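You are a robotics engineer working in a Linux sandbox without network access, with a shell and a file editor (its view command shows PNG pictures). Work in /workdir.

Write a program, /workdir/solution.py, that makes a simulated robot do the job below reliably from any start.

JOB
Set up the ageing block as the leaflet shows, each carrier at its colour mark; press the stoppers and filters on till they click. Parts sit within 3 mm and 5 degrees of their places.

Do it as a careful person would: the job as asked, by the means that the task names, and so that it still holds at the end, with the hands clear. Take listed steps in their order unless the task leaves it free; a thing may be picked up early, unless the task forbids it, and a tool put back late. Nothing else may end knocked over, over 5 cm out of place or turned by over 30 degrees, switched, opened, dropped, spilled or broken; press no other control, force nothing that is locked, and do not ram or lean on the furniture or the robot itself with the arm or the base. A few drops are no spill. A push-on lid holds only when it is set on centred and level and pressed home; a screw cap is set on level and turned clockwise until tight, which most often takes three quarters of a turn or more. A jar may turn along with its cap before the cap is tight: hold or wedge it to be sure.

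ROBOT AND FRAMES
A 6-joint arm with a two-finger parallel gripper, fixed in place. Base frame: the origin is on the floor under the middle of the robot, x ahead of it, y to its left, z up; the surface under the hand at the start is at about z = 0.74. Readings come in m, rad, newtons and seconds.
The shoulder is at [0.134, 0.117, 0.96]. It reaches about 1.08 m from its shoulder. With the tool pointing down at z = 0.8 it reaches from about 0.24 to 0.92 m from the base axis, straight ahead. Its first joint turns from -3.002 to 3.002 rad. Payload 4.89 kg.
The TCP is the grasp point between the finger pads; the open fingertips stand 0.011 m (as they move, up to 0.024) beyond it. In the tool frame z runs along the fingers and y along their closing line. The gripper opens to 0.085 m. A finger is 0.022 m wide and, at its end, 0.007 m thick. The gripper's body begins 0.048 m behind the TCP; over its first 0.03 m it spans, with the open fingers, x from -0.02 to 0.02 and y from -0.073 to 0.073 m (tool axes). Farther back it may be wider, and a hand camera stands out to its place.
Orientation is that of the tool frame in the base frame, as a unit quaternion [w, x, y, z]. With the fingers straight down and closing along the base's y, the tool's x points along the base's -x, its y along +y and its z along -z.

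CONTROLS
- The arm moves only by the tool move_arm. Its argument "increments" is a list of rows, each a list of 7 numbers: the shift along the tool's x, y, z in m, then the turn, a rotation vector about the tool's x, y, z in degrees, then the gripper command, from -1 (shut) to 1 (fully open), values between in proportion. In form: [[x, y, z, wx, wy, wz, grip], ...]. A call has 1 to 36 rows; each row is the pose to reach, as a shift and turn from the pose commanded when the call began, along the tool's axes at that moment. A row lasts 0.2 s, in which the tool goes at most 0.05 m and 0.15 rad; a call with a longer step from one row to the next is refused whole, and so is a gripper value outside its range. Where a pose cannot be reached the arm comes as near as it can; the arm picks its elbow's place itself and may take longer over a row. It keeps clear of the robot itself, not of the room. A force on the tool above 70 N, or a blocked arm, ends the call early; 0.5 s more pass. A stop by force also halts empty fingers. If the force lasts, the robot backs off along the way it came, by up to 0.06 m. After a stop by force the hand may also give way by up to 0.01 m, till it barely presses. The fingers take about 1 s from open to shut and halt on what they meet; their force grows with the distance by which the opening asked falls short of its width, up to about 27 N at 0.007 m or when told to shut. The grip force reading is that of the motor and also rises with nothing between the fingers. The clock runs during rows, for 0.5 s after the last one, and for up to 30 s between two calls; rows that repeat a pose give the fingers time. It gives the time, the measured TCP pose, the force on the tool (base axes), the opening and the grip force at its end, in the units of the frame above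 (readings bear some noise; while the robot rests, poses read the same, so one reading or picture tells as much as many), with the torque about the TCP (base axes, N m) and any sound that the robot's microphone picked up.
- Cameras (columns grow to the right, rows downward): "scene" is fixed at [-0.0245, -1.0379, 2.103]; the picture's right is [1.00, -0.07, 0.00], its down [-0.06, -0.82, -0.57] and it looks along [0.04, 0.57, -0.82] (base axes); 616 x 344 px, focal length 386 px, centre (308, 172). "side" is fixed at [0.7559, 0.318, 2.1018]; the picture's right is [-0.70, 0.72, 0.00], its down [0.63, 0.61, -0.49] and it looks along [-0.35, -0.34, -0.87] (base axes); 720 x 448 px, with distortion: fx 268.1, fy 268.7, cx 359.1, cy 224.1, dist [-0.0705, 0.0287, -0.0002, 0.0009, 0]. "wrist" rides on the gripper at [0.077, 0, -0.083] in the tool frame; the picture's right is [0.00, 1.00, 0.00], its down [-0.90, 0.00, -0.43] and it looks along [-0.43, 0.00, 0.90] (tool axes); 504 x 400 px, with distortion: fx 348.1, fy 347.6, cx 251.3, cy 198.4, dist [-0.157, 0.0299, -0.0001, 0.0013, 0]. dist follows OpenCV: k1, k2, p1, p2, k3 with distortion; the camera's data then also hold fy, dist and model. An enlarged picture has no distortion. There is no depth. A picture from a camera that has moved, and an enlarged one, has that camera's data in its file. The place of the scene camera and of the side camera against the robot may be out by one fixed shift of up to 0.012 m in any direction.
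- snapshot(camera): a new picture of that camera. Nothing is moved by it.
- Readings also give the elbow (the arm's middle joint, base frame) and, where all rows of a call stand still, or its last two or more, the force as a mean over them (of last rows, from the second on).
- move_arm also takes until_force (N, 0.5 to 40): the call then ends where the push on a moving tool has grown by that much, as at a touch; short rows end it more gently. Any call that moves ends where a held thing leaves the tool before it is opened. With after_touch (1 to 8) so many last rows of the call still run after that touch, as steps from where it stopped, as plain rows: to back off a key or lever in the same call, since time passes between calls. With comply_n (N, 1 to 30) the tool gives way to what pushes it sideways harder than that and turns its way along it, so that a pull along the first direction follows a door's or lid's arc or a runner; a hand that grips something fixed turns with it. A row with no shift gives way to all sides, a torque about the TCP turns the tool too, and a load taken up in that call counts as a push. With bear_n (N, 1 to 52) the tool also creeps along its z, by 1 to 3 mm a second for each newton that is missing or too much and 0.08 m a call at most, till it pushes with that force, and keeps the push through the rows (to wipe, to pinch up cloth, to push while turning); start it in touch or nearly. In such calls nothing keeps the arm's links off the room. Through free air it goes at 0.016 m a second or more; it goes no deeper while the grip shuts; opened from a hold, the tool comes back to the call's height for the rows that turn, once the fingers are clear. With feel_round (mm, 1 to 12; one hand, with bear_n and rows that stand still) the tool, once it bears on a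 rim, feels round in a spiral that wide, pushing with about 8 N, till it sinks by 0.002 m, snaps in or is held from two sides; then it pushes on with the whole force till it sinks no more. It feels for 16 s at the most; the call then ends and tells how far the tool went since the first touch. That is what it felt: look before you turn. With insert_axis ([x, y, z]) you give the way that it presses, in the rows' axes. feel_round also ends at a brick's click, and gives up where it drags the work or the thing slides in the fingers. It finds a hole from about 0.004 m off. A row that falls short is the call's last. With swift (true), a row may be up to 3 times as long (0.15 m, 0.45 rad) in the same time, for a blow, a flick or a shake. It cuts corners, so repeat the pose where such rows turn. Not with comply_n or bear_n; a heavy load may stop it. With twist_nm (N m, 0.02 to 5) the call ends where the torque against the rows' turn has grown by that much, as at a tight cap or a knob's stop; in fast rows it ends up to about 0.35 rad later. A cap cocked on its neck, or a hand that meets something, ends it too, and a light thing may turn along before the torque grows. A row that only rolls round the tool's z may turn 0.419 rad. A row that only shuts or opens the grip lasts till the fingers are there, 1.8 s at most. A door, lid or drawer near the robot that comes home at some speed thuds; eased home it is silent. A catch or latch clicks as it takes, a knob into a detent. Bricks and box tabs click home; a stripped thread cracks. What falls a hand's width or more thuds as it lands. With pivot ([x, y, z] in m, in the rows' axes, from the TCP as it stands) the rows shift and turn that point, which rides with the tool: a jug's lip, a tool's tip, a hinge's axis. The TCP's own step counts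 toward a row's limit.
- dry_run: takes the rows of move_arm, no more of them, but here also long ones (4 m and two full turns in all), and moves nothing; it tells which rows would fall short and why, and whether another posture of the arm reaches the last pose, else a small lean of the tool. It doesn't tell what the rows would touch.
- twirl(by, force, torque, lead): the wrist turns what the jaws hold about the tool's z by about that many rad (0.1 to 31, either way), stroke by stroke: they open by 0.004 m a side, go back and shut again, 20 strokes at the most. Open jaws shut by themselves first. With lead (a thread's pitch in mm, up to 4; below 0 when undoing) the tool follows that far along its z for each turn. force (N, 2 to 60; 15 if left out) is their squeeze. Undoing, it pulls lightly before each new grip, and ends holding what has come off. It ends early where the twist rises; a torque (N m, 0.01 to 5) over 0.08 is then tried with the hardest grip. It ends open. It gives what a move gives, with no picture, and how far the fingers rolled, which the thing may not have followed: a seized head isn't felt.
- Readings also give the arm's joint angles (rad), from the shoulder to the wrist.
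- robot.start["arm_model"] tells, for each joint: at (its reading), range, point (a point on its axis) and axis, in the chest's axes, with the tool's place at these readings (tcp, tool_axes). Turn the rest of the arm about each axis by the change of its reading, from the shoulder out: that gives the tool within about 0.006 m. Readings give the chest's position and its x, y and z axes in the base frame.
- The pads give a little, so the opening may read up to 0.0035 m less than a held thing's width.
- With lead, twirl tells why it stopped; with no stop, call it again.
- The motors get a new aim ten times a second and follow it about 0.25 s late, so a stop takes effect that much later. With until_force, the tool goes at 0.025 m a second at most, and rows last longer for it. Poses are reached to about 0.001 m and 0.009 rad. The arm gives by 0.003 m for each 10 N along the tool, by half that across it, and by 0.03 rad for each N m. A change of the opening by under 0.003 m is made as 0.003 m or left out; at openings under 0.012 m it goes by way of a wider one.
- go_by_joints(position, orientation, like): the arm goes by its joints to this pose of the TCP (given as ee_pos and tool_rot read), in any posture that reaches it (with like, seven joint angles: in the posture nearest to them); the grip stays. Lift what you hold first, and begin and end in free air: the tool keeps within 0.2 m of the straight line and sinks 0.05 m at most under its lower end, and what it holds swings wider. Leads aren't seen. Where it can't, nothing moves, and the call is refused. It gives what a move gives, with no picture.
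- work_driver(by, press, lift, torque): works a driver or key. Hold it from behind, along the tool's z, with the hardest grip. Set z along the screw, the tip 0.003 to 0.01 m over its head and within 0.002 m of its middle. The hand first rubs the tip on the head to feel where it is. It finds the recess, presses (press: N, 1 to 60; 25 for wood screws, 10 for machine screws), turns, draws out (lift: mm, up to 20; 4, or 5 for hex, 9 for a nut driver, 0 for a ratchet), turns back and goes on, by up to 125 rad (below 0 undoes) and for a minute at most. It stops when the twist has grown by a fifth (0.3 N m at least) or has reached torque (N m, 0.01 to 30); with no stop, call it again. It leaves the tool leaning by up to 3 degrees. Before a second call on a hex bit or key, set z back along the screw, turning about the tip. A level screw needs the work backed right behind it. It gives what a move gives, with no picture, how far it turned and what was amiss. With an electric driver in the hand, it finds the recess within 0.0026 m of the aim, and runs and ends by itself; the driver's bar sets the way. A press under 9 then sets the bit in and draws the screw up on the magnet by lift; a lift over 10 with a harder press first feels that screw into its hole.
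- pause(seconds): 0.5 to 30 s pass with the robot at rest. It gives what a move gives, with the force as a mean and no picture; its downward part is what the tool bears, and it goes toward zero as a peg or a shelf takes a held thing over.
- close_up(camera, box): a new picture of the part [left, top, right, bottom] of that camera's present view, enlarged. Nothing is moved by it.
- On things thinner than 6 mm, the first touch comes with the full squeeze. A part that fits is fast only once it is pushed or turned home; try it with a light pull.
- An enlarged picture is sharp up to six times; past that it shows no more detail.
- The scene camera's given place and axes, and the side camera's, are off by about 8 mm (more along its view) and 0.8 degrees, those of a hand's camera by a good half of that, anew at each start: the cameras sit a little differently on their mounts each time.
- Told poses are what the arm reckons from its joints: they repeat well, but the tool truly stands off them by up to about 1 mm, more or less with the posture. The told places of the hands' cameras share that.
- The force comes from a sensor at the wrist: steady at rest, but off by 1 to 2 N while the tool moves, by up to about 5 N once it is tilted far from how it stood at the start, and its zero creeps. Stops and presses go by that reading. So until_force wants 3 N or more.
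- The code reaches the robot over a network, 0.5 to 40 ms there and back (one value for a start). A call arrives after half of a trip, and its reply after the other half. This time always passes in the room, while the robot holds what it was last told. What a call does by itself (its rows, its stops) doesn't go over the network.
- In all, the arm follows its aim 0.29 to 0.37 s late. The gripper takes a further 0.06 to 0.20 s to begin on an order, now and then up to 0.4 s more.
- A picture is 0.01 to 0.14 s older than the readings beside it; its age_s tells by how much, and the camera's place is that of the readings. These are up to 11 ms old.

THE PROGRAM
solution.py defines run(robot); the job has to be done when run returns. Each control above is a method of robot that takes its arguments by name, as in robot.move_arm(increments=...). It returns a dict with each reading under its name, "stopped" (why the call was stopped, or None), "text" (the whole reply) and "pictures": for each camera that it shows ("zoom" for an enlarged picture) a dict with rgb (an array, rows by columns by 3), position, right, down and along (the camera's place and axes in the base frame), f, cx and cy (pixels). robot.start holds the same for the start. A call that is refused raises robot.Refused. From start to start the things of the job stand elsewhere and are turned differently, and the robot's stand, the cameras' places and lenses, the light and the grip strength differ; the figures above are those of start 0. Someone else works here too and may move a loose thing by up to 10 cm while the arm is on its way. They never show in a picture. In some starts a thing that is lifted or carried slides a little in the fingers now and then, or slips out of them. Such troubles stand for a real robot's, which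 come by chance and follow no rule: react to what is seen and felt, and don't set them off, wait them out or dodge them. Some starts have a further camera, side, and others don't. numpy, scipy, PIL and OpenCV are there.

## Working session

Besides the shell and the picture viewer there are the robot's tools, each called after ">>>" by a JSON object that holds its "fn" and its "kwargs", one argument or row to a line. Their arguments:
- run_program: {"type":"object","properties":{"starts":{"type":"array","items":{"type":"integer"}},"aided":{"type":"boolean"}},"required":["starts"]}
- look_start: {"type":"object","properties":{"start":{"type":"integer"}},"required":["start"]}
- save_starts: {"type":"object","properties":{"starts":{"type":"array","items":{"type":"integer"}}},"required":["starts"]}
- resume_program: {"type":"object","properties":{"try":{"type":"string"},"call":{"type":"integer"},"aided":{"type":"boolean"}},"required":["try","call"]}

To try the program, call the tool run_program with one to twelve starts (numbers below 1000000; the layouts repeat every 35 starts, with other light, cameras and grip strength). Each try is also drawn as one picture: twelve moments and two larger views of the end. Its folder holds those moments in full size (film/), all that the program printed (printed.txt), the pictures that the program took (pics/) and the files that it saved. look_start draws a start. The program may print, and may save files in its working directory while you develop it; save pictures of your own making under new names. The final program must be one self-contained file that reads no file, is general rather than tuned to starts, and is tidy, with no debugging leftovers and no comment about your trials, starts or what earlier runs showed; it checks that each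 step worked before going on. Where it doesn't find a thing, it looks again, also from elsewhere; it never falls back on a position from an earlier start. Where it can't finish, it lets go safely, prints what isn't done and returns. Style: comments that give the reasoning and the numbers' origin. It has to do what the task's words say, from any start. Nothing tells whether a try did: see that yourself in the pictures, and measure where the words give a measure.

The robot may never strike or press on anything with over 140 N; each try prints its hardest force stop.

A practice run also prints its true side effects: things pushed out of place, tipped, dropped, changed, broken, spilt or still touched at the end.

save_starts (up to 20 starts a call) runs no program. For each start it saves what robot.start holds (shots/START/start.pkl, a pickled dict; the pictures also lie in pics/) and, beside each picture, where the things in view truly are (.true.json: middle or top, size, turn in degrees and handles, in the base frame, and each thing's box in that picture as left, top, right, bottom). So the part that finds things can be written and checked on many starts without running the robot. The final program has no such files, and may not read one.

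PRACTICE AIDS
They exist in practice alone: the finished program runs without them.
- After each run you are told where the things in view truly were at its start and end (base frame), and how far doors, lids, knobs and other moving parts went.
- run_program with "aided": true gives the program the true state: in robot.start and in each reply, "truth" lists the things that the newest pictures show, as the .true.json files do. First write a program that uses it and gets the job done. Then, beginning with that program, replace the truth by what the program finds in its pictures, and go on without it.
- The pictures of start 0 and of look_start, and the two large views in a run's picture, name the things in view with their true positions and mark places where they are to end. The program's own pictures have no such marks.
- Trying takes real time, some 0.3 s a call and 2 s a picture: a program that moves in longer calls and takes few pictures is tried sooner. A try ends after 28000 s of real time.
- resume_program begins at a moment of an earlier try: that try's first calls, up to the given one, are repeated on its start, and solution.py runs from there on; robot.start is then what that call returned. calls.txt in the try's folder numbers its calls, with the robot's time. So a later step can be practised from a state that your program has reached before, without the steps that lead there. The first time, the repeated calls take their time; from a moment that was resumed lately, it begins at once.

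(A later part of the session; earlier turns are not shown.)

```bash
cd /workdir && cat src/f_motion.py src/g_survey.py src/h_clutter.py
```

```text
# ---------------------------------------------------------------- moving and looking

class Trouble(Exception):
    """A step that didn't work and may be tried again."""


OPEN = 0.085
# Moves across the bench pass above this height: the finished block's filters reach 0.92.
CRUISE = 0.95
# The wrist camera in the tool frame, and its lean toward the fingers (from the robot's data).
LENS, LENS_LEAN = np.array([0.077, 0.0, -0.083]), 25.5
# What is looked at is put this many degrees above the picture's middle, clear of the fingers.
AIM_HIGH = 9.5
# How much a turn of each joint counts in choosing among poses.
EFFORT = np.array([1, 1, 0.7, 0.4, 0.4, 0.3])


def hand_axes(yaw, lean):
    """Fingers down, leaning by lean (degrees) toward yaw (rad), the camera on the other side."""
    lean = np.radians(lean)
    z = np.sin(lean)[..., None] * level(yaw) - np.cos(lean)[..., None] * UP
    return frame(z, level(yaw + np.pi / 2))


def bearing(point):
    return np.arctan2(point[1] - SHOULDER[1], point[0] - SHOULDER[0])


class Arm:
    def __init__(self, robot, world):
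        self.robot, self.world = robot, world
        self.reading = robot.start
        self.eye = np.zeros(6)
        self.asked = OPEN
        self.held, self.hold, self.grip = None, None, None
        self.clicked = False

    @property
    def pose(self):
        w, x, y, z = self.reading["tool_rot"]
        return Pose(self.reading["ee_pos"], Rotation.from_quat([x, y, z, w]).as_matrix())

    @property
    def joints(self):
        return np.delete(self.reading["joint angles"], 2)

    @property
    def opening(self):
        return self.reading["opening"]

    @property
    def force(self):
        return np.array(self.reading["contact_force"])

    def load(self):
        """Spheres over the held part, in the tool frame."""
        if self.held is None:
            return None
        spheres = self.held.kind.spheres()
        return np.column_stack([self.hold(spheres[:, :3]), spheres[:, 3]])

    def rows(self, poses, rest=1, **options):
        """One call of move_arm through these poses, reckoned from the present reading."""
        back = self.pose.inverse()
        grip = 2 * self.asked / OPEN - 1
        steps = [back * pose for pose in poses]
        rows = [[*map(float, step.at), *map(float, np.degrees(rotvec(step.axes))), float(grip)] for step in steps]
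        try:
            self.reading = self.robot.move_arm(increments=rows + rows[-1:] * rest, **options)
        except self.robot.Refused as refusal:
            raise Trouble(f"a move was refused ({refusal})")
        self.clicked |= any(word in str(self.reading.get("heard")) for word in ("snap", "click"))
        return self.reading["stopped"]

    def follow(self, poses, **options):
        """Goes through poses in calls of at most 34 rows and well under half a turn."""
        while poses:
            turned = [norm(rotvec(self.pose.axes.T @ pose.axes)) > 2.6 for pose in poses[:34]]
            count = max(turned.index(True), 1) if any(turned) else 34
            # Each call begins from a reading, which may be a little off the last row.
            first = self.between(self.pose, poses[0], 0.049, 0.147)
            if self.rows(first + poses[1:count], **options):
                return self.reading["stopped"]
            poses = poses[count:]
        return None

    @staticmethod
    def between(start, goal, step=0.04, swing=0.12):
        shift, spin = goal.at - start.at, rotvec(goal.axes @ start.axes.T)
        count = int(np.ceil(max(norm(shift) / step, norm(spin) / swing, 1e-6)))
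        return [start.nudged(np.concatenate([shift, spin]) * k / count) for k in range(1, count + 1)]

    def line(self, goal, step=0.03, **options):
        """Goes straight to goal; tells why it stopped short, if it did."""
        return self.follow(self.between(self.pose, goal, step), **options)

    def settle(self, goal, within=0.0003):
        """Takes out what is left between the reading and goal."""
        for _ in range(3):
            if norm(goal.at - self.pose.at) < within and norm(rotvec(goal.axes @ self.pose.axes.T)) < 0.003:
                break
            self.line(goal)

    def set_fingers(self, opening):
        self.asked = float(np.clip(opening, 0, OPEN))
        self.rows([self.pose], rest=2)

    def lowest(self, q):
        at, axes, _ = forward(q)
        spheres = hand_spheres(round(self.opening, 3))
        spheres = spheres if self.held is None else np.vstack([spheres, self.load()])
        return (at[:, None, 2] + axes[:, 2] @ spheres[:, :3].T - spheres[:, 3]).min(1)

    def clearance(self, q):
        return np.minimum(*self.world.room(q, round(self.opening, 3), (self.held,), self.load()))

    def raised(self, pose, height):
        """Joint angles for the pose lifted till the hand is above height, drawn in if out of reach."""
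        q = inverse(pose.at, pose.axes)[0]
        lift = max(height - self.lowest(q[None])[0], 0)
        for back in span(0, 0.3, 0.02):
            q, fits = inverse(pose.at + lift * UP - back * level(bearing(pose.at)), pose.axes)
            if fits:
                break
        return q

    def route(self, goal):
        """Joint angles along a way to goal: direct if that is clear, else by way of greater heights."""
        start, end = inverse(self.pose.at, self.pose.axes)[0], inverse(goal.at, goal.axes)[0]
        ends = self.clearance(np.array([start, end]))
        best = None
        for height in (0.0, CRUISE, CRUISE + 0.06, CRUISE + 0.12, CRUISE + 0.2):
            corners = [start, self.raised(self.pose, height), self.raised(goal, height), end]
            legs = [a + (b - a) * span(0, 1, 0.015 / max(np.abs(b - a) @ [1, 1, 0.7, 0.3, 0.3, 0.15], 0.015))[1:, None]
                    for a, b in zip(corners, corners[1:])]
            path = np.vstack(legs)
            at = forward(path)[0]
            # Near its ends the way can't have more room than they have.
            wanted = np.minimum(0.03, np.minimum(ends[0] - 0.003 + 0.1 * norm(at - at[0]),
                                                 ends[1] - 0.003 + 0.1 * norm(at - at[-1])))
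            short = (wanted - self.clearance(path)).max()
            # Things may have been moved, so a long way across never runs low.
            if norm(at[0, :2] - at[-1, :2]) > 0.1 or np.abs(end - start)[5] > 0.8:
                short = max(short, CRUISE - 0.03 - self.lowest(legs[1]).min())
            if best is None or short < best[0]:
                best = short, path
            if short <= 0:
                break
        if best[0] > 0.02:
            raise Trouble("there is no clear way for the arm")
        return best[1]

    def travel(self, goal):
        """Goes to goal through free air."""
        at, axes, _ = forward(self.route(goal))
        path, poses = [Pose(a, b) for a, b in zip(at, axes)] + [goal], [self.pose]
        for here, then in zip(path, path[1:]):
            if norm(then.at - poses[-1].at) > 0.045 or norm(rotvec(then.axes @ poses[-1].axes.T)) > 0.135:
                poses.append(here)
        stopped = self.follow(poses[1:] + [goal])
        if stopped:
            raise Trouble(f"the arm was stopped on its way ({stopped})")

    def snapshot(self):
        return Picture(self.robot.snapshot(camera="wrist")["pictures"]["wrist"], self.pose, self.opening, self.eye)

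    def close_up(self, points, margin):
        """An enlarged picture of these points with margin (m) around them."""
        lens = self.robot.start["pictures"]["wrist"]
        size = np.array(lens["rgb"].shape[1::-1])
        tool = self.pose
        camera = Pose(tool(LENS), tool.axes @ turn([0, -np.radians(LENS_LEAN), 0]) @ turn(np.pi / 2 * UP))
        local = (camera * Pose(self.eye[:3], turn(self.eye[3:]))).inverse()(np.reshape(points, (-1, 3)))
        depth = np.maximum(local[:, 2:], 0.03)
        plane = np.clip(np.vstack([(local[:, :2] + sign * margin) / depth for sign in (-1, 1)]), -1, 1)
        pixels = plane * (1 + lens["dist"][0] * (plane ** 2).sum(1, keepdims=True)) * lens["f"] + (lens["cx"], lens["cy"])
        # Past six times an enlargement shows no more.
        half = size / 2 * np.clip((np.ptp(pixels, axis=0) / size).max(), 1 / 6, 1)
        middle = np.clip((pixels.min(0) + pixels.max(0)) / 2, half, size - half)
        box = [int(round(v)) for v in (*(middle - half), *(middle + half))]
        return Picture(self.robot.close_up(camera="wrist", box=box)["pictures"]["zoom"], tool, self.opening, self.eye)

    def viewpoints(self, target, distances, slants=(15, 27, 39, 51, 62), yaws=span(-100, 100, 20)):
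        """Free poses that look at target: (tool pose, direction of sight) for each."""
        distance, slant, yaw = grid(distances, slants, yaws).T
        yaw = bearing(target) + np.radians(yaw)
        sight = hand_axes(yaw, slant)[..., 2]
        axes = hand_axes(yaw, slant + AIM_HIGH - LENS_LEAN)
        at = target - distance[:, None] * sight - axes @ LENS
        q, fits = inverse(at, axes)
        fits[fits] = (self.clearance(q[fits]) > 0.025) & (self.lowest(q[fits]) > 0.885)
        return [(Pose(a, b), s) for a, b, s in zip(at[fits], axes[fits], sight[fits])]

    def effort(self, pose):
        """How far the joints have to turn to get there."""
        return np.abs(inverse(pose.at, pose.axes)[0] - self.joints) @ EFFORT


# ---------------------------------------------------------------- maps of level planes

class Chart:
    """A level grid over the bench, onto which pictures are laid."""

    def __init__(self, middle, yaw, size, cell):
        self.cell = cell
        self.shape = tuple(int(length / cell) for length in size)
        self.axes = turn(yaw * UP)
        self.yaw = yaw
        self.corner = np.asarray(middle) * (1, 1, 0) - self.axes[:, :2] @ (np.array(self.shape) * cell / 2)

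    def points(self, z, cells=None):
        cells = np.moveaxis(np.indices(self.shape), 0, -1) if cells is None else np.asarray(cells)
        return self.corner + z * UP + self.cell * cells @ self.axes[:, :2].T

    def cells(self, points):
        return (points - self.corner) @ self.axes[:, :2] / self.cell

    def pixels(self, picture, z):
        """Where each cell lies in the picture, by the plane's homography."""
        plane = np.column_stack([self.cell * self.axes[:, :2], self.corner + z * UP - picture.camera.at])
        across, down, depth = (picture.camera.axes.T @ plane).astype(np.float32)
        i, j = np.arange(self.shape[0], dtype=np.float32)[:, None], np.arange(self.shape[1], dtype=np.float32)
        far = np.maximum(depth[0] * i + depth[1] * j + depth[2], 1e-3)
        return np.stack([(row[0] * i + row[1] * j + row[2]) / far * np.float32(picture.f) + np.float32(middle)
                         for row, middle in zip((across, down), picture.centre)], -1)

    def edges(self, pictures, z):
        """The pictures' mean edge directions, as they would run if they lay at height z."""
        total, count = np.zeros(self.shape, np.complex64), np.zeros(self.shape, np.float32)
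        for picture in pictures:
            pixels = self.pixels(picture, z)
            rows, columns = picture.index(pixels)
            i, j = np.nonzero(picture.open[rows, columns][:-1, :-1])
            field = picture.edges(1.2)[rows[i, j], columns[i, j]]
            slope = np.sqrt(field)
            first, second = pixels[i + 1, j] - pixels[i, j], pixels[i, j + 1] - pixels[i, j]
            laid = (slope.real * first[:, 0] + slope.imag * first[:, 1]
                    + 1j * (slope.real * second[:, 0] + slope.imag * second[:, 1])) ** 2
            # Near views are sharper and count more.
            weight = np.minimum(np.abs(first[:, 0] * second[:, 1] - first[:, 1] * second[:, 0])
                                / (self.cell * 900) ** 2, 1)
            total[i, j] += weight * laid / (np.abs(laid) + 1e-9) * np.abs(field)
            count[i, j] += weight
        return total / np.maximum(count, 0.15)

    def colours(self, pictures, z):
        """The pictures' mean log colour at height z, and which cells they show."""
        total, count = np.zeros((*self.shape, 3), np.float32), np.zeros(self.shape, np.float32)
        for picture in pictures:
            pixels = self.pixels(picture, z)
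            shown = picture.open[picture.index(pixels)]
            total += np.log(sample(picture.smooth(), pixels) + 8) * shown[..., None]
            count += shown
        return total / np.maximum(count, 1)[..., None], count > 0

    def peaks(self, field, most):
        cells = np.argwhere((field == ndimage.maximum_filter(field, int(0.025 / self.cell))) & (field > 0))
        return cells[np.argsort(-field[tuple(cells.T)])[:most]]

    def scan(self, field, points, tangents, yaws, most):
        """The best places of a level outline in a field of edges: (score, point, yaw) for each."""
        spectrum = fft.fft2(field)
        best, best_yaw = np.full(self.shape, -1.0, np.float32), np.zeros(self.shape)
        for yaw in yaws:
            axes = turn((yaw - self.yaw) * UP)
            cells = np.round(points @ axes[:2].T / self.cell).astype(int)
            along = tangents @ axes[:2].T
            stencil = np.zeros(self.shape, np.complex64)
            np.add.at(stencil, tuple(cells.T), -(along[:, 0] + 1j * along[:, 1]) ** 2 / len(points))
            score = fft.ifft2(spectrum * np.conj(fft.fft2(stencil))).real
            best_yaw[score > best] = yaw
            best = np.maximum(best, score)
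        return [(best[tuple(cell)], self.points(0, cell), best_yaw[tuple(cell)]) for cell in self.peaks(best + 1, most)]


def scan_fixture(fixture, chart, pictures, yaws=np.radians(np.arange(0, 360, 4))):
    """The likeliest pose of a fixture on the chart, and its score."""
    field = chart.edges(pictures, fixture.top)
    score, at, yaw = chart.scan(field, fixture.points, fixture.tangents, yaws, 1)[0]
    return Pose(at + fixture.top * UP, turn(yaw * UP)), score


def fit_fixture(fixture, pose, pictures, reaches=(0.005, 0.003, 0.0015, 0.001), height=0.001):
    x, _, shares = fit_outline(lambda x, picture: fixture.outline(pose.nudged(x)),
                               [0.005, 0.005, height, 0, 0, 0.05], pictures, reaches)
    return pose.nudged(x), shares


def bench_chart(world):
    """A chart of all that the arm can reach on both sides of the block."""
    middle = bearing(world.fixtures[BLOCK].at)
    return Chart(SHOULDER + 0.70 * level(middle), middle, (0.9, 1.44), 0.002)


def bench_colour(world, pictures):
    """The usual log colour round the block; it takes the camera's cast and the light out of others."""
    block = world.fixtures[BLOCK]
    colour, shown = Chart(block.at - 0.05 * level(bearing(block.at)), bearing(block.at), (0.3, 0.7), 0.005).colours(pictures, BENCH)
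    return np.median(colour[shown], 0)


def find_boards(world, pictures):
    """Adds the two boards to the world, by the holes in their racks."""
    chart = bench_chart(world)
    for board in (TUBE_BOARD, CARRIER_BOARD):
        pose, _ = scan_fixture(board, chart, pictures, np.radians(np.arange(0, 360, 3)))
        pose, shares = fit_fixture(board, pose, pictures)
        # A rack looks much the same when turned round; the edge of its board tells the front.
        (x0, y0, _), (x1, y1, z) = board.boxes[1]
        points, tangents = rectangle(x0, x1, y0, y1, z, 0.005)
        ways = [pose, pose * Pose(np.zeros(3), turn(np.pi * UP))]
        pose = max(ways, key=lambda way: sum(agreement(picture, way(points), tangents @ way.axes.T, 1.5).sum()
                                             for picture in pictures))
        if shares.max() > 0.55:
            world.fixtures[board] = pose


# ---------------------------------------------------------------- first look round

def overlook(arm, yaw, radius, height, lean):
    """A picture from above the bench, with the camera at this radius and height."""
    axes = hand_axes(yaw, lean)
    arm.travel(Pose(SHOULDER * (1, 1, 0) + radius * level(yaw) + height * UP - axes @ LENS, axes))
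    return arm.snapshot()


def find_block(arm):
    """Pans along the bench from high up till the block shows."""
    first, best = bearing(arm.pose.at), (None, 0)
    for off in (0, -30, 30, -60, 60, -90, 90, -120, 120):
        yaw = np.clip(first + np.radians(off), -2.0, 2.0)
        picture = overlook(arm, yaw, 0.48, 1.30, 12)
        chart = Chart(SHOULDER + 0.72 * level(yaw), yaw, (0.8, 1.0), 0.0025)
        pose, _ = scan_fixture(BLOCK, chart, [picture])
        pose, shares = fit_fixture(BLOCK, pose, [picture], height=0.012)
        score = shares[0] * picture.shows(pose(BLOCK.points)).mean()
        best = max(best, (pose, score), key=lambda found: found[1])
        if score > 0.75:
            break
    if best[1] < 0.5:
        raise Trouble("the ageing block is not to be seen")
    return Pose(best[0].at * (1, 1, 0) + BLOCK.top * UP, best[0].axes)


def calibrate(arm, block):
    """Finds how the camera truly sits on the hand, from views of the block from all round.

    A shift of the camera turns with the hand and one of the block doesn't, so views from many
    sides tell them apart. Returns the block's pose and the pictures."""
    views = [view for view in arm.viewpoints(block.at, (0.26, 0.30, 0.34), (12, 25, 38, 50))
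             if arm.lowest(inverse(view[0].at, view[0].axes)[0][None])[0] > 0.95]
    pictures, traced = [], []
    for yaw, slant in ((-80, 25), (-40, 50), (0, 12), (0, 50), (40, 50), (80, 25), (40, 12)):
        wanted = hand_axes(bearing(block.at) + np.radians(yaw), slant)
        pose, _ = min(views, key=lambda view: angle(view[1], wanted[:, 2])
                      + 0.4 * angle(view[0].axes[:, 1], wanted[:, 1]) + 30 * abs(view[0].at[2] - 1.03))
        arm.travel(pose)
        picture = arm.close_up(block(grid((-0.13, 0.13), (-0.055, 0.04), (-0.045, 0))), 0.012)
        yaws = np.arctan2(block.axes[1, 0], block.axes[0, 0]) + np.radians(span(-6, 6, 2))
        seen, _ = scan_fixture(BLOCK, Chart(block.at, 0, (0.4, 0.4), 0.0015), [picture], yaws)
        seen, shares = fit_fixture(BLOCK, seen, [picture], height=0.012)
        if shares[0] > 0.5 and norm(seen.at - block.at) < 0.05:
            pictures.append(picture), traced.append(picture.project(seen(BLOCK.points[::8])))
    if len(pictures) < 4:
        raise Trouble("the block can't be made out from near by")

    def seen_as(x, picture):
        """The block's pose as the uncorrected camera would have it, for block step and eye x."""
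        return picture.camera * (picture.told * Pose(x[6:9], turn(x[9:]))).inverse() * block.nudged(x[:6])

    # The mount is off by some 5 mm (more along its view) and half a degree; the block's height is known.
    leeway = np.array([0.02, 0.02, 0.0005, 1e-5, 1e-5, 0.1, 0.005, 0.005, 0.012, 0.01, 0.01, 0.01])
    rough = least_squares(lambda x: np.concatenate(
        [x / leeway] + [(picture.project(seen_as(x, picture)(BLOCK.points[::8])) - pixels).ravel()
                        for picture, pixels in zip(pictures, traced)]), np.zeros(12), x_scale=leeway).x
    fine, _, _ = fit_outline(lambda x, picture: BLOCK.outline(seen_as(rough + x, picture)),
                             leeway, pictures, (0.002, 0.001, 0.001))
    x = rough + fine
    arm.eye = x[6:]
    for picture in pictures:
        picture.mount(arm.eye)
    return block.nudged(x[:6]), pictures


def survey(arm, middle, turned=0.0):
    """Two rows of overlapping pictures of the bench on both sides of the bearing middle."""
    far = [overlook(arm, middle + np.radians(off + turned), 0.66, 1.20, 7) for off in span(-42, 42, 10.5)[::-1]]
    near = [overlook(arm, middle + np.radians(off + turned), 0.44, 1.20, 1) for off in span(-42, 42, 14)]
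    return far, near



# ---------------------------------------------------------------- what else is in the way

def stereo_points(left, right, nearest=0.13):
    """Points on surfaces with a pattern or an edge that both pictures show."""
    base = right.camera.at - left.camera.at
    along = left.camera.axis + right.camera.axis
    x = unit(base)
    z = unit(along - (along @ x) * x)
    axes = np.column_stack([x, np.cross(z, x), z])
    # Both pictures are laid onto one plane parallel to the line between them, at 0.7 of their size.
    f, size = 0.7 * left.f, np.array([440, 340])
    rays = (np.dstack([np.indices(size[::-1])[::-1].transpose(1, 2, 0) - size / 2, np.full(size[::-1], f)])
            @ axes.T / f)
    count = 16 * int(f * norm(base) / nearest / 16 + 1)
    images, masks = [], []
    for picture in (left, right):
        pixels = picture.project(picture.camera.at + rays)
        masks.append(picture.open[picture.index(pixels)])
        image = sample(picture.smooth(0.8), pixels).astype(np.uint8)
        images.append(cv2.copyMakeBorder(image, 0, 0, count, count, cv2.BORDER_REPLICATE))
    matcher = cv2.StereoSGBM_create(0, count, 5, P1=300, P2=2400, uniquenessRatio=15, preFilterCap=31,
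                                    speckleWindowSize=60, speckleRange=1, mode=cv2.STEREO_SGBM_MODE_HH4)
    forth = matcher.compute(*images)[:, count:-count] / 16
    back = matcher.compute(*[np.ascontiguousarray(image[:, ::-1]) for image in images[::-1]])[:, ::-1][:, count:-count] / 16
    rows, columns = np.indices(forth.shape)
    match = np.clip(np.round(columns - forth).astype(int), 0, size[0] - 1)
    first = images[0][:, count:-count].astype(np.float32)
    second = sample(images[1][:, count:-count].astype(np.float32), np.dstack([columns - forth, rows]))
    # A match counts where the pattern across the picture is above the grain and alike in both.
    a, b = (cv2.Sobel(image, -1, 1, 0) / 8 for image in (first, second))
    mean = lambda v: cv2.blur(v.sum(-1), (7, 7))
    alike = 2 * mean(a * b) / (mean(a * a) + mean(b * b) + 0.1 * left.grain() ** 2)
    whole = cv2.erode((masks[0] & masks[1][rows, match]).astype(np.uint8), np.ones((7, 7))) > 0
    good = whole & (forth > 8) & (np.abs(back[rows, match] - forth) < 1) & (alike > 0.7)
    return left.camera.at + rays[good] * (f * norm(base) / forth[good])[:, None]


def crowded(points):
    return points[cKDTree(points).query_ball_point(points, 0.012, return_length=True) > 25]


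def stereo_cloud(rows):
    """Points above the bench, from neighbouring pictures in each row; lone ones are dropped."""
    points = np.vstack([stereo_points(a, b) for row in rows for a, b in zip(row, row[1:])])
    return crowded(points[(points[:, 2] > BENCH + 0.016) & (norm(points[:, :2]) < 1.35)])


def map_clutter(world, keep=True):
    """What the known things don't account for is taken as clutter; stereo smears edges by some 12 mm.

    With keep, their points are dropped for good, so that they leave no ghosts when they move."""
    rest = world.cloud[world.gaps(world.cloud, within=0.02) > 0.014]
    world.set_clutter(crowded(rest))
    if keep:
        world.cloud = rest
```

```bash
cd /workdir && cat src/i_grips.py src/l_job.py
```

```text
# ---------------------------------------------------------------- how to take a part

class Grip:
    """One way to hold a part: its pose in the tool frame (hold), the width between the pads,
    and how far the tool leans from the part's axis (None if it is held by its end faces)."""

    def __init__(self, hold, width, cost, lean=None):
        self.hold, self.width, self.cost, self.lean = hold, width, cost, lean
        # Leaning the camera's way, a part hides its own lower end and the place it is to go.
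        self.seating_cost = np.inf if lean is None else cost + (lean / 40) ** 2 + max(lean - 15, 0) / 10


def side_grips(kind, handle):
    """Grips across the part, the tool leaning to its axis by any angle."""
    low, high, radius = next(solid for solid in kind.solids if solid[0] < handle < solid[1])
    tip, line = tip_depth(2 * radius), span(low, high, 0.0005) - handle
    short = high - low < 0.02
    for lean, x, back in grid(span(-150, 150, 7.5), (-0.008, -0.004, 0.0, 0.004, 0.008) if short else (0.0,),
                              (0.001, 0.0035, 0.006, 0.009, 0.013)):
        axis = np.array([np.sin(np.radians(lean)), 0, -np.cos(np.radians(lean))])
        anchor = np.array([x, 0, tip - back])
        # The pads touch along a line; the longer it is, the less the part can swing.
        touch = anchor + line[:, None] * axis
        length = 0.0005 * ((np.abs(touch[:, 0]) < 0.010) & (touch[:, 2] < tip) & (touch[:, 2] > tip - 0.035)).sum()
        if length > 0.006:
            cost = 4 * max(1 - length / (0.010 if short else 0.020), 0) + 100 * abs(x) + 10 * (kind.handles[0] - handle)
            yield Grip(Pose(anchor - handle * axis, frame(axis, np.array([0, 1.0, 0]))), 2 * radius, cost, lean)


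def face_grips(kind):
    """Grips on the end faces of a short part, or of the dial beside its stem."""
    low, high, backs = (-kind.half, kind.half, (0.004, 0.008)) if kind.half < 0.02 else (*kind.solids[-1, :2], (-0.004,))
    for sign, back in grid((-1, 1), backs):
        axis = np.array([0, sign, 0.0])
        at = (tip_depth(high - low) - back) * UP - (low + high) / 2 * axis
        yield Grip(Pose(at, frame(axis, np.array([1.0, 0, 0]))), high - low, 1.5)


@functools.cache
def grips(kind):
    """The grips in which only the pads meet the part."""
    ways = [grip for handle in kind.handles for grip in side_grips(kind, handle)]
    if kind not in (TUBE, CARRIER):
        ways += face_grips(kind)
    alone, fitting = World(), []
    for grip in ways:
        alone.parts = [Part(kind, grip.hold)]
        spheres = hand_spheres(grip.width)
        gap = alone.gaps(spheres[:, :3]) - spheres[:, 3]
        if gap[:FINGER_SPHERES].min() > -0.0005 and gap[FINGER_SPHERES:].min() > 0.006:
            fitting.append(grip)
    return fitting


SPINS = np.radians(np.arange(0, 360, 7.5))
# How far each finger stands off a part before it shuts and after it opens.
GAPE = 0.007
# How high a held part waits over its hole; from there the camera sees the hole past it.
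HOVER = 0.025


def crowding(fingers, rest):
    """The cost of little room. Fingers are placed to about 1 mm; the rest is roughly modelled."""
    return np.where((fingers < 0.0012) | (rest < 0.005), np.inf,
                    3 * np.maximum(1 - fingers / 0.007, 0) ** 2 + 4 * np.maximum(1 - rest / 0.025, 0) ** 2)


class Options:
    """The tool's poses for a part at one pose, by grip and by spin about the part's axis.

    The hand must also fit when raised by rise. Costs start as lower bounds from the arm's reach
    and the bench alone; weigh() adds the other things for the grips that matter."""

    def __init__(self, world, part, pose, rise, skip=(), only=None):
        if part.kind is not CARRIER and abs(pose.axis[2]) < 0.99:
            # A round part may be taken as turned so that at spin 0 the fingers close level.
            pose = Pose(pose.at, frame(pose.axis, np.cross(UP, pose.axis)))
        self.world, self.pose, self.skip, self.grips = world, pose, (part, *skip), [only] if only else grips(part.kind)
        self.give = part.kind.give
        backs = [grip.hold.inverse() for grip in self.grips]
        spun = pose.axes @ turn(np.outer(SPINS, UP))
        self.at = pose.at + np.einsum("sij,gj->gsi", spun, [back.at for back in backs])
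        self.axes = spun @ np.array([back.axes for back in backs])[:, None]
        tilt = angle(self.axes[..., 2], -UP)
        self.q, fits = inverse(self.at, self.axes)
        self.above, fits_above = inverse(self.at + rise * UP, self.axes)
        slack = np.minimum(self.q - JOINT_LOW, JOINT_HIGH - self.q).min(-1)
        self.ease = np.where(fits & fits_above & (tilt < 66), np.maximum(1 - slack / 0.2, 0)
                             + (tilt / 45) ** 2 + 0.1 * np.abs(self.q[..., 5]), np.inf)
        self.cost, self.weighed = self.ease.copy(), np.zeros(len(backs), bool)
        for g, grip in enumerate(self.grips):
            spheres = hand_spheres(grip.width)
            height = self.at[g, :, 2:] + self.axes[g, :, 2] @ spheres[:, :3].T - spheres[:, 3] - BENCH
            self.cost[g] += crowding(height[:, :FINGER_SPHERES].min(1), height[:, FINGER_SPHERES:].min(1))

    def weigh(self, g):
        spins = np.flatnonzero(np.isfinite(self.cost[g]))
        if len(spins) and not self.weighed[g]:
            q, above, width = self.q[g, spins], self.above[g, spins], self.grips[g].width
            way = np.vstack([q + share * (above - q) for share in (0, 0.4, 1)])
            fingers, rest = (room.reshape(3, -1).min(0) for room in self.world.room(way, width + 2 * GAPE, self.skip))
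            fingers = np.minimum(fingers, self.world.room(q, width - self.give, self.skip)[0])
            self.cost[g, spins] = self.ease[g, spins] + crowding(fingers, rest)
        self.weighed[g] = True

    def tool(self, g, spin):
        return Pose(self.at[g, spin], self.axes[g, spin])


class Plan:
    """Where the tool takes a part (pick) and where it lets go (drop), the part then being at goal."""

    def __init__(self, cost, grip=None, pick=None, drop=None, goal=None, seating=False):
        self.cost, self.grip, self.pick, self.drop, self.goal, self.seating = cost, grip, pick, drop, goal, seating


def plan_move(start, goal, seating, limit=np.inf, keyed=False):
    """The cheapest pair of options with one grip. A keyed part may only end half a turn on."""
    own = np.array([grip.seating_cost if seating else grip.cost for grip in start.grips])
    bound, best = own + start.cost.min(1) + goal.cost.min(1), Plan(limit)
    barred = np.where(keyed & (np.abs(np.sin(SPINS[:, None] - SPINS)) > 0.01), np.inf, 0)
    for g in np.argsort(bound):
        if bound[g] >= best.cost:
            break
        start.weigh(g)
        if own[g] + start.cost[g].min() + goal.cost[g].min() < best.cost:
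            goal.weigh(g)
            total = own[g] + start.cost[g][:, None] + goal.cost[g] + barred
            i, j = np.unravel_index(total.argmin(), total.shape)
            if total[i, j] < best.cost:
                best = Plan(total[i, j], start.grips[g], start.tool(g, i), goal.tool(g, j), goal.pose, seating)
    return best


def free_spots(world, part, away_from=None):
    """The roomiest level places among the fixtures, where there is sure to be bench."""
    corners = np.vstack([pose(grid(*fixture.boxes[1].T[:2], (0,))) for fixture, pose in world.fixtures.items()])[:, :2]
    hull = cv2.convexHull(corners.astype(np.float32))
    spots = np.array([(x, y, BENCH) for x, y in grid(*[span(a, b, 0.015) for a, b in zip(corners.min(0), corners.max(0))])
                      if cv2.pointPolygonTest(hull, (x, y), True) > 0.025])
    spots[:, 2] = world.floor(spots)
    ring = min(part.kind.half + 0.005, 0.04) * level(np.radians(np.arange(0, 360, 30)))
    spots = spots[(world.floor(spots[:, None] + ring) == spots[:, 2:]).all(1)]
    over = spots + 0.03 * UP
    room = np.minimum(world.gaps(over, (part,), boards=False), world.clutter_gaps(over))
    merit = room - 0.3 * np.maximum(np.abs(norm(spots[:, :2] - SHOULDER[:2]) - 0.62) - 0.1, 0)
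    if away_from is not None:
        merit -= np.maximum(0.3 - norm(spots - away_from), 0)
    chosen = []
    for k in np.argsort(-merit):
        if len(chosen) < 3 and all(norm(spots[k] - spot) > 0.06 for spot in chosen):
            chosen.append(spots[k])
    return chosen


def halts(world, part, most_tilt=100, away_from=None):
    """Free poses in which a part may be set down; a lying one with its top end about toward the robot."""
    spheres = part.kind.spheres()
    for spot in free_spots(world, part, away_from):
        for tilt, height in part.kind.rests:
            for off in () if tilt > most_tilt else (140, -140, 105, -105) if tilt % 180 else (0,):
                pose = Pose(spot + height * UP, tilted(tilt, bearing(spot) + np.radians(off)))
                centres = pose(spheres[:, :3])
                room = np.minimum(world.gaps(centres, (part,), boards=False), world.clutter_gaps(centres))
                if (room - spheres[:, 3]).min() > 0.012 and world.floor(centres).max() <= spot[2]:
                    yield pose


def plan_seating(world, part, seat, skip=()):
    """Straight to the seat if that goes well enough; else to a free spot, to be taken anew."""
    start, end = Options(world, part, part.pose, 0.05, skip), Options(world, part, seat, part.kind.sink + HOVER)
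    keyed = part.kind is CARRIER
    best = plan_move(start, end, True, keyed=keyed)
    # A halt on the way is worth about as much as a grip that leans by 60 degrees.
    detour = 3.5
    for halt in halts(world, part) if best.cost > detour + 2 else ():
        between = Options(world, part, halt, 0.05)
        first = plan_move(start, between, False, 2 * (best.cost - detour))
        if first.grip:
            then = plan_move(between, end, True, best.cost - detour - first.cost / 2, keyed)
            if then.grip:
                first.cost = detour + first.cost / 2 + then.cost
                best = first
    return best


# ---------------------------------------------------------------- the job

def candidates(world, kind, socket):
    """The loose parts that may go into this socket; a carrier has to have the hue of its mark."""
    return [part for part in world.parts if part.kind is kind and not part.placed and part.pose is not None
            and (kind is not CARRIER or part.hue @ socket.hue > 0.7)]


def lift_for(world, part):
    """How far a part has to be lifted to be free: further if it is in a hole of the block."""
    local = world.fixtures[BLOCK].inverse()(part.pose.at)
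    in_hole = np.hypot(local[0] - BLOCK.holes[:, 0], local[1]).min() < 0.012
    return max(0.05, in_hole * (part.kind.seat + part.kind.sink + HOVER - local[2]))


def plan_aside(world, part, away_from=None):
    """The cheapest way to take a part to a free place."""
    start, best = Options(world, part, part.pose, 0.05), Plan(np.inf)
    for halt in halts(world, part, 180, away_from):
        plan = plan_move(start, Options(world, part, halt, 0.05), False, best.cost)
        best = plan if plan.grip else best
    return best


def make_room(world, part, seat):
    """For a part that can't be taken: which part to move first, and how. A neighbour that is in
    the way is set aside; failing that, the part itself is fetched to where there is more room."""
    plan = plan_aside(world, part)
    if plan.grip:
        return part, plan
    near = sorted((other for other in world.parts if other is not part and not other.placed and other.pose is not None
                   and norm((other.pose.at - part.pose.at)[:2]) < 0.25), key=lambda other: norm(other.pose.at - part.pose.at))[:5]
    for count in (1, 2, 3):
        for skip in itertools.combinations(near, count):
            if plan_seating(world, part, seat, skip).grip:
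                for other in skip:
                    plan = plan_aside(world, other, part.pose.at)
                    if plan.grip:
                        return other, plan
    raise Trouble(f"there is no way to get hold of the {part}")


def advance(arm, kind, socket, thorough):
    """One move toward filling a socket with a part of this kind; tells whether one now sits there."""
    world = arm.world
    if not candidates(world, kind, socket):
        look_round(arm, thorough)
    seat = socket.seat(world.fixtures[BLOCK], kind)
    parts = candidates(world, kind, socket)
    if not parts:
        raise Trouble(f"no {kind.name} for it is to be seen")
    # The easiest part goes first, which makes room for the others.
    part = min(parts, key=lambda part: plan_seating(world, part, seat).cost) if len(parts) > 1 else parts[0]
    if not inspect(arm, part):
        look_round(arm)
        return False
    plan = plan_seating(world, part, seat)
    if not plan.grip:
        other, plan = make_room(world, part, seat)
        part = other
    note("plan", part, plan.cost, plan.seating, plan.grip.lean, angle(plan.pick.axis, -UP), angle(plan.drop.axis, -UP))
    take(arm, part, plan, lift_for(world, part))
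    if not plan.seating:
        set_down(arm, plan.drop)
        if not inspect(arm, part):
            look_round(arm)
        return False
    seat_held(arm, socket)
    part.placed = sits(arm, part, socket)
    if part.placed:
        socket.parts[kind] = part
    return part.placed


def recover(arm):
    """After a step went wrong: sets down what is still held and brings the hand up, open."""
    if holding(arm):
        put_aside(arm)
    arm.held = None
    arm.line(Pose(*forward(arm.raised(arm.pose, CRUISE))[:2]), until_force=15)


def fill(arm, kind, socket):
    """Tries till a part of this kind sits in the socket; tells whether it does."""
    troubles = 0
    for _ in range(12):
        try:
            if advance(arm, kind, socket, troubles):
                return True
        except Trouble as trouble:
            print(f"{kind.name} for {socket.name}: {trouble}")
            troubles += 1
            try:
                recover(arm)
            except Trouble as trouble:
                print(f"while clearing the hand: {trouble}")
            if troubles > 4:
                break
    return False


def set_up(arm, steps):
    """Finds everything, and works off the list of steps."""
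    world = arm.world
    world.move_block(find_block(arm))
    # Till the camera is calibrated, a first survey only serves to keep the arm off tall things.
    world.cloud = stereo_cloud(survey(arm, bearing(world.fixtures[BLOCK].at)))
    map_clutter(world)
    block, pictures = calibrate(arm, world.fixtures[BLOCK])
    world.move_block(block)
    pictures += look_round(arm)
    for _, socket in steps:
        # The marks are on the front of the block's base, in line with the bores.
        mark = grid(socket.x + span(-0.008, 0.008, 0.004), (-0.046, -0.043, -0.040), (-0.045,))
        socket.hue = hue(world, pictures, world.fixtures[BLOCK](mark))
    for kind, socket in list(steps):
        # A part can only go onto the one before it.
        if all(other is not socket for _, other in steps[:steps.index((kind, socket))]) and fill(arm, kind, socket):
            steps.remove((kind, socket))


def run(robot):
    world = World()
    arm = Arm(robot, world)
    *bores, hole = [Socket(name, x) for name, x in zip(("bore 1", "bore 2", "bore 3", "the small hole"), BLOCK.holes[:, 0])]
    # The leaflet's order.
    steps = [(THERMOMETER, hole)] + [(kind, bore) for kind in (TUBE, CARRIER, STOPPER, FILTER) for bore in bores]
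    world.parts = [Part(kind) for kind, _ in steps]
    try:
        set_up(arm, steps)
        recover(arm)
    except Trouble as trouble:
        print(f"stopped: {trouble}")
    print("Not done: " + ", ".join(f"{kind.name} in {socket.name}" for kind, socket in steps) if steps else "All is set up.")
```

```bash
cd /workdir && cat src/j_find.py
```

```text
# ---------------------------------------------------------------- making out a part

# How much colour counts beside the edges in a match.
COLOUR_WEIGHT = 0.6


def sight_masks(world, part, pose, pictures):
    """For each picture, which points of a part's outline no other thing hides.

    A part that is still sought is itself among the clutter, which then doesn't count."""
    return {picture: world.in_sight(part.kind.outline(pose, picture.camera.at)[0], picture.camera.at, (part,),
                                    clutter=part.pose is not None) for picture in pictures}


def fit_part(world, part, pose, pictures, reaches=(0.003, 0.002, 0.001, 0.0006),
             leeway=(0.004, 0.004, 0.003, 0.1, 0.1, 0.1)):
    """The part's pose that fits the pictures best, and each picture's share of edges found."""
    clear = sight_masks(world, part, pose, pictures)

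    def outline(x, picture):
        points, tangents, seen = part.kind.outline(pose.nudged(x), picture.camera.at)
        return points, tangents, seen & clear[picture]

    x, _, shares = fit_outline(outline, leeway, pictures, reaches)
    return pose.nudged(x), shares


def tint(kind, colour):
    """From 0 to 1: how much a log colour, less that of the bench, looks like this kind of part."""
    def ramp(value, low, high):
        return np.clip((value - low) / (high - low), 0, 1)

    red, green, blue = np.moveaxis(colour, -1, 0)
    if kind is TUBE:
        # The glass is faintly teal.
        return (ramp(green - 0.6 * red - 0.4 * blue, 0.01, 0.06)
                * ramp(green - blue, -0.06, -0.01) * ramp(blue - red, -0.15, -0.05))
    if kind is FILTER:
        # Yellow.
        return ramp(np.minimum(red, green + 0.1) - blue, 0.1, 0.5)
    if kind is STOPPER:
        # Cream: light, and only a little yellow.
        return ramp(red + 2 * np.clip(red - blue, -0.1, 0.12), 0.1, 0.5) * ramp(red - blue, 0.5, 0.3)
    # A carrier has any strong colour, the steel thermometer none.
    return ramp(np.ptp(colour, axis=-1), 0.15, 0.5) * (kind is CARRIER)


def standing_out(world, kind, pose, picture, shifts=np.zeros((1, 3))):
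    """For each shift of the pose, how much more of the kind's colour shows inside it than beside it."""
    if kind not in picture.fields:
        picture.fields[kind] = tint(kind, np.log(picture.smooth() + 8) - world.bench_colour) * picture.open
    inner, outer = (picture.fields[kind][picture.index(picture.project(points + shifts[:, None]))].mean(1)
                    for points in kind.surround(pose, picture.camera.at))
    return inner - outer


def hue(world, pictures, points, skip=()):
    """The direction in which the colour at these points departs from grey."""
    colours = np.vstack([picture.colours(points[world.in_sight(points, picture.camera.at, skip, clutter=False)])
                         for picture in pictures])
    colours = np.log(colours + 8) - world.bench_colour
    colours -= colours.mean(1, keepdims=True)
    return unit((colours * norm(colours)[:, None]).sum(0))


def match(world, part, pose, pictures):
    """From 0 to about 1.2: how well the pictures' edges and colours follow the part at this pose."""
    total, count, whole = 0.0, 0, 1
    for picture, clear in sight_masks(world, part, pose, pictures).items():
        points, tangents, seen = part.kind.outline(pose, picture.camera.at)
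        whole = max(whole, seen.sum())
        seen = seen & clear & picture.shows(points)
        spread = round(max(0.0004 * picture.scale(pose.at), 0.7), 1)
        total, count = total + agreement(picture, points[seen], tangents[seen], spread).sum(), count + seen.sum()
    colour = np.mean([standing_out(world, part.kind, pose, picture) for picture in pictures])
    # A few points in sight prove nothing.
    return total / max(count, 0.6 * whole) + COLOUR_WEIGHT * colour


def stances(kind, place, floor, lying):
    """Poses in which a part may stand (or lie) with its axis over the place, each with shifts to try."""
    square = grid(span(-0.018, 0.018, 0.002), span(-0.018, 0.018, 0.002), (0.0,))
    for tilt, height in kind.rests + kind.leans:
        at = place + (floor + height) * UP
        if tilt % 180 == 0 and not lying:
            for yaw in np.radians(np.arange(0, 180, 15)) if kind is CARRIER else (0.0,):
                yield Pose(at, tilted(tilt, yaw)), square
        elif tilt % 180 and lying:
            # A thermometer is spotted by its dial, a tube or a carrier anywhere along its length.
            mark, along = (kind.handles[0], 0.012) if kind is THERMOMETER else (0, max(0.8 * kind.half, 0.012))
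            shifts = grid(span(-along, along, 0.003) - mark, span(-0.01, 0.01, 0.0025))
            for yaw in np.radians(np.arange(0, 360, 6 if kind.half > 0.02 else 15)):
                yield Pose(at, tilted(tilt, yaw)), shifts @ np.array([level(yaw), level(yaw + np.pi / 2)])


def rough_match(world, kind, pose, shifts, pictures):
    """The best of these shifts of the pose, by widened edges: (score, pose)."""
    total = np.zeros(len(shifts))
    for picture in pictures:
        points, tangents, seen = kind.outline(pose, picture.camera.at)
        points, tangents = points[seen][::2], tangents[seen][::2]
        _, normals = trace(picture, points, tangents)
        field = picture.edges(round(max(0.0012 * picture.scale(pose.at), 1.2)))
        along = ((normals[:, 0] - 1j * normals[:, 1]) ** 2).astype(np.complex64)
        total += (field[picture.index(picture.project(points + shifts[:, None]))] @ along).real / len(points)
        total += COLOUR_WEIGHT * standing_out(world, kind, pose, picture, shifts)
    return total.max() / len(pictures), pose.shifted(shifts[total.argmax()])


def search_place(world, part, place, pictures):
    """The pose that suits a part best at this place: (match, pose)."""
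    kind, found = part.kind, [(0.0, None)]
    for lying, floor in itertools.product((False, True), world.floors(place)):
        middle = place + (floor + (0.014 if lying else kind.half)) * UP
        ends = middle + np.outer((-1, 0, 1), 0 * UP if lying else kind.half * UP)
        merits = [(picture.shows(ends) & world.in_sight(ends + 0.01 * UP, picture.camera.at, (part,), False)).sum()
                  - norm(picture.camera.at - middle) for picture in pictures]
        views = [pictures[k] for k in np.argsort(merits)[::-1][:4] if merits[k] > 0]
        if not views:
            continue
        rough = [rough_match(world, kind, pose, shifts, views[:3]) for pose, shifts in stances(kind, place, floor, lying)]
        tried = []
        for _, pose in sorted(rough, key=lambda pair: -pair[0]):
            if len(tried) < 3 and all(angle(pose.axis, other) > 25 for other in tried):
                tried.append(pose.axis)
                pose, _ = fit_part(world, part, pose, views, (0.003, 0.002, 0.001))
                if not world.taken(part, pose):
                    found.append((match(world, part, pose, views), pose))
    return best_of(found)


def polish(world, part, pose, pictures):
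    """Fits from several starts close by, since one rim is easily taken for the next: (match, pose)."""
    best = -1.0, pose
    steps = [Pose(0.004 * way @ pose.axes, np.eye(3)) for way in (0 * UP, pose.axis, -pose.axis, UP, -UP)]
    if part.kind is TUBE:
        # Only its band tells a tube's ends apart.
        steps.insert(1, Pose(np.zeros(3), turn([np.pi, 0, 0])))
    for step in steps:
        fitted, _ = fit_part(world, part, best[1] * step, pictures)
        best = best_of([best, (match(world, part, fitted, pictures), fitted)])
    return best


def place_of(kind, pose):
    """The place on the bench by which a part is sought: its middle, or a thermometer's dial."""
    return pose(kind.handles[0] * UP * (kind is THERMOMETER)) * (1, 1, 0)


def extent(kind, pose):
    """Points round a part, to frame it in a picture."""
    return pose(np.vstack([kind.rims[0][::3], kind.half * UP, -kind.half * UP]))


def apart(kind, one, other):
    """How far a part's ends are from each other at two poses."""
    ends = np.outer((-1, 1), kind.half * UP)
    return norm(one(ends) - other(ends)).max()


def close_views(arm, part, pose, avoid=()):
    """Two enlarged pictures of a part at pose, from free directions that lie well apart.

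    The directions in avoid (a list, which grows) have been tried already."""
    points = extent(part.kind, pose)[::4]
    views = arm.viewpoints(pose.at, (0.22, 0.27, 0.33, 0.40))
    if not views:
        raise Trouble(f"the camera can't get a view of the {part}")
    costs = []
    for tool, sight in views:
        line = pose.at + span(0.1, 0.9, 0.05)[:, None] * (tool(LENS) - pose.at)
        hidden = (1 - arm.world.in_sight(points, tool(LENS), (part,)).mean()
                  + 4 * (arm.world.clutter_gaps(line) < 0.01).mean())
        # Seen along its axis a part shows little of its tilt.
        end_on = max(abs(sight @ pose.axis) - 0.85, 0)
        stale = sum(max(1 - angle(sight, other) / 25, 0) for other in avoid)
        costs.append(4 * hidden + 8 * end_on + stale + 4 * norm(tool(LENS) - pose.at) + abs(angle(sight, -UP) - 35) / 50)
    pictures, sights = [], []
    for _ in range(2):
        alike = [sum(max(1 - angle(sight, other) / 45, 0) for other in sights) for _, sight in views]
        efforts = [arm.effort(tool) for tool, _ in views]
        tool, sight = views[np.argmin(np.array(costs) + 4 * np.array(alike) + 0.3 * np.array(efforts))]
        arm.travel(tool)
        pictures.append(arm.close_up(extent(part.kind, pose), 0.015))
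        sights.append(sight)
    return pictures, sights


def inspect(arm, part):
    """Looks closely at where a part is thought to be. Its pose is then measured, or None."""
    world, kind, tried = arm.world, part.kind, []
    for _ in range(3):
        pose = part.pose
        pictures, sights = close_views(arm, part, pose, tried)
        tried += sights
        other = search_place(world, part, place_of(kind, pose), pictures)[1]
        score, part.pose = best_of([polish(world, part, start, pictures) for start in (pose, other) if start])
        note("inspect", part, score, part.pose.at, angle(part.pose.axis, UP), apart(kind, pose, part.pose))
        if score < 0.7 * kind.sure or world.taken(part, part.pose):
            break
        # A doubtful match, or a part that was partly out of the picture, gets another look.
        if score > kind.sure and apart(kind, pose, part.pose) < 0.015:
            if kind is CARRIER:
                part.hue = hue(world, pictures, part.pose(kind.inner), (part,))
            return True
    part.pose = None
    return False


# ---------------------------------------------------------------- finding the parts

def round_places(kind, chart, pictures, most):
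    """Places where the pictures' edges form the rims on top of a standing stopper or filter."""
    rims = joined([circle((0, 0, 0), radius, 32) for _, radius in kind.circles[-2:]])
    found = [hit for floor in (BENCH, BENCH + BOARD)
             for hit in chart.scan(chart.edges(pictures, floor + 2 * kind.half), *rims, (0.0,), most)]
    return [at for _, at, _ in sorted(found, key=lambda hit: -hit[0])[:most]]


def raised_places(world, chart, most):
    """Small things that stand up to 0.035 m high in the stereo points and are not known yet."""
    cloud = world.cloud[world.gaps(world.cloud, within=0.01) > 0.005]
    cells = np.round(chart.cells(cloud)).astype(int)
    inside = ((cells >= 0) & (cells < chart.shape)).all(1)
    low = cloud[:, 2] < world.floor(cloud) + 0.035
    maps = np.zeros((2, *chart.shape), np.float32)
    maps[(low[inside].astype(int), *cells[inside].T)] = 1
    size = 0.012 / chart.cell
    spots = cv2.GaussianBlur(maps[1], (0, 0), 0.6 * size) - cv2.GaussianBlur(maps[1] + 2 * maps[0], (0, 0), 2 * size)
    return chart.points(0, chart.peaks(spots, most))


def tinted_places(world, kind, chart, pictures, most):
    """Spots of the kind's colour."""
    colour, shown = chart.colours(pictures, BENCH + (0.045 if kind is CARRIER else 0.02))
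    likeness = tint(kind, colour - world.bench_colour) * shown
    size = min(kind.radius, 0.014) / chart.cell
    spots = cv2.GaussianBlur(likeness, (0, 0), 0.6 * size) - cv2.GaussianBlur(likeness, (0, 0), 2 * size)
    return chart.points(0, chart.peaks(spots - 0.03, most))


def likely_places(world, kind, pictures, most):
    """Sets of places worth a search for this kind of part, the likeliest first."""
    chart = bench_chart(world)
    if kind is CARRIER and CARRIER_BOARD in world.fixtures:
        yield [world.fixtures[CARRIER_BOARD]((x, 0, 0)) * (1, 1, 0) for x in CARRIER_BOARD.holes[:3, 0]]
    if kind in (STOPPER, FILTER):
        yield round_places(kind, chart, pictures, most // 2)
    if kind is not THERMOMETER:
        yield tinted_places(world, kind, chart, pictures, most)
    yield raised_places(world, chart, most)


def seek(arm, kind, pictures, most):
    """Searches the survey's pictures for the lost parts of a kind, and checks each find from close by."""
    world, doubtful, tried = arm.world, [], []
    lost = [part for part in world.parts if part.kind is kind and part.pose is None and part is not arm.held]

    def check(pose):
        if lost and not world.taken(lost[0], pose) and all(apart(kind, pose, other) > 0.02 for other in tried):
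            tried.append(pose)
            lost[0].pose = pose
            map_clutter(world, keep=False)
            try:
                if inspect(arm, lost[0]):
                    lost.pop(0)
            except Trouble:
                lost[0].pose = None
            map_clutter(world)

    for places in likely_places(world, kind, pictures, most) if lost else ():
        for place in places:
            score, pose = search_place(world, lost[0], place, pictures)
            # From afar a standing carrier scores lower, but its rack's holes come first.
            if score > kind.sure * (0.6 if kind is CARRIER else 1.1):
                note("candidate", kind.name, score, pose.at)
                check(pose)
            elif score > 0.5 * kind.sure:
                doubtful.append((score, pose))
            if not lost:
                return
    for score, pose in sorted(doubtful, key=lambda pair: -pair[0])[:most]:
        if lost: note("doubtful", kind.name, score, pose.at)
        check(pose)


def look_round(arm, thorough=0):
    """Surveys the bench anew and finds what is lost; each step of thorough looks from elsewhere and at more."""
    world = arm.world
    rows = survey(arm, bearing(world.fixtures[BLOCK].at), (0, 16, -16)[thorough % 3])
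    pictures = rows[0] + rows[1]
    block, _ = scan_fixture(BLOCK, bench_chart(world), pictures, np.radians(np.arange(0, 360, 3)))
    block, shares = fit_fixture(BLOCK, block, pictures)
    # The close views of the calibration are better, unless the block has been moved since.
    if shares.max() > 0.5 and norm(block(BLOCK.points) - world.fixtures[BLOCK](BLOCK.points)).max() > 0.003:
        world.move_block(block)
    world.bench_colour = bench_colour(world, pictures)
    find_boards(world, pictures)
    world.cloud = stereo_cloud(rows)
    for part in world.parts:
        if part.pose is not None and not part.placed:
            views = [picture for picture in pictures if picture.shows(extent(part.kind, part.pose)).mean() > 0.8]
            if views and match(world, part, part.pose, views) < 0.5 * part.kind.sure:
                note("gone", part, match(world, part, part.pose, views))
                part.pose = None
    map_clutter(world)
    # The plainest kinds come first; each find makes the search for the rest easier.
    for kind in (CARRIER, FILTER, STOPPER, TUBE, THERMOMETER):
        seek(arm, kind, pictures, 10 + 8 * thorough)
    return pictures
```

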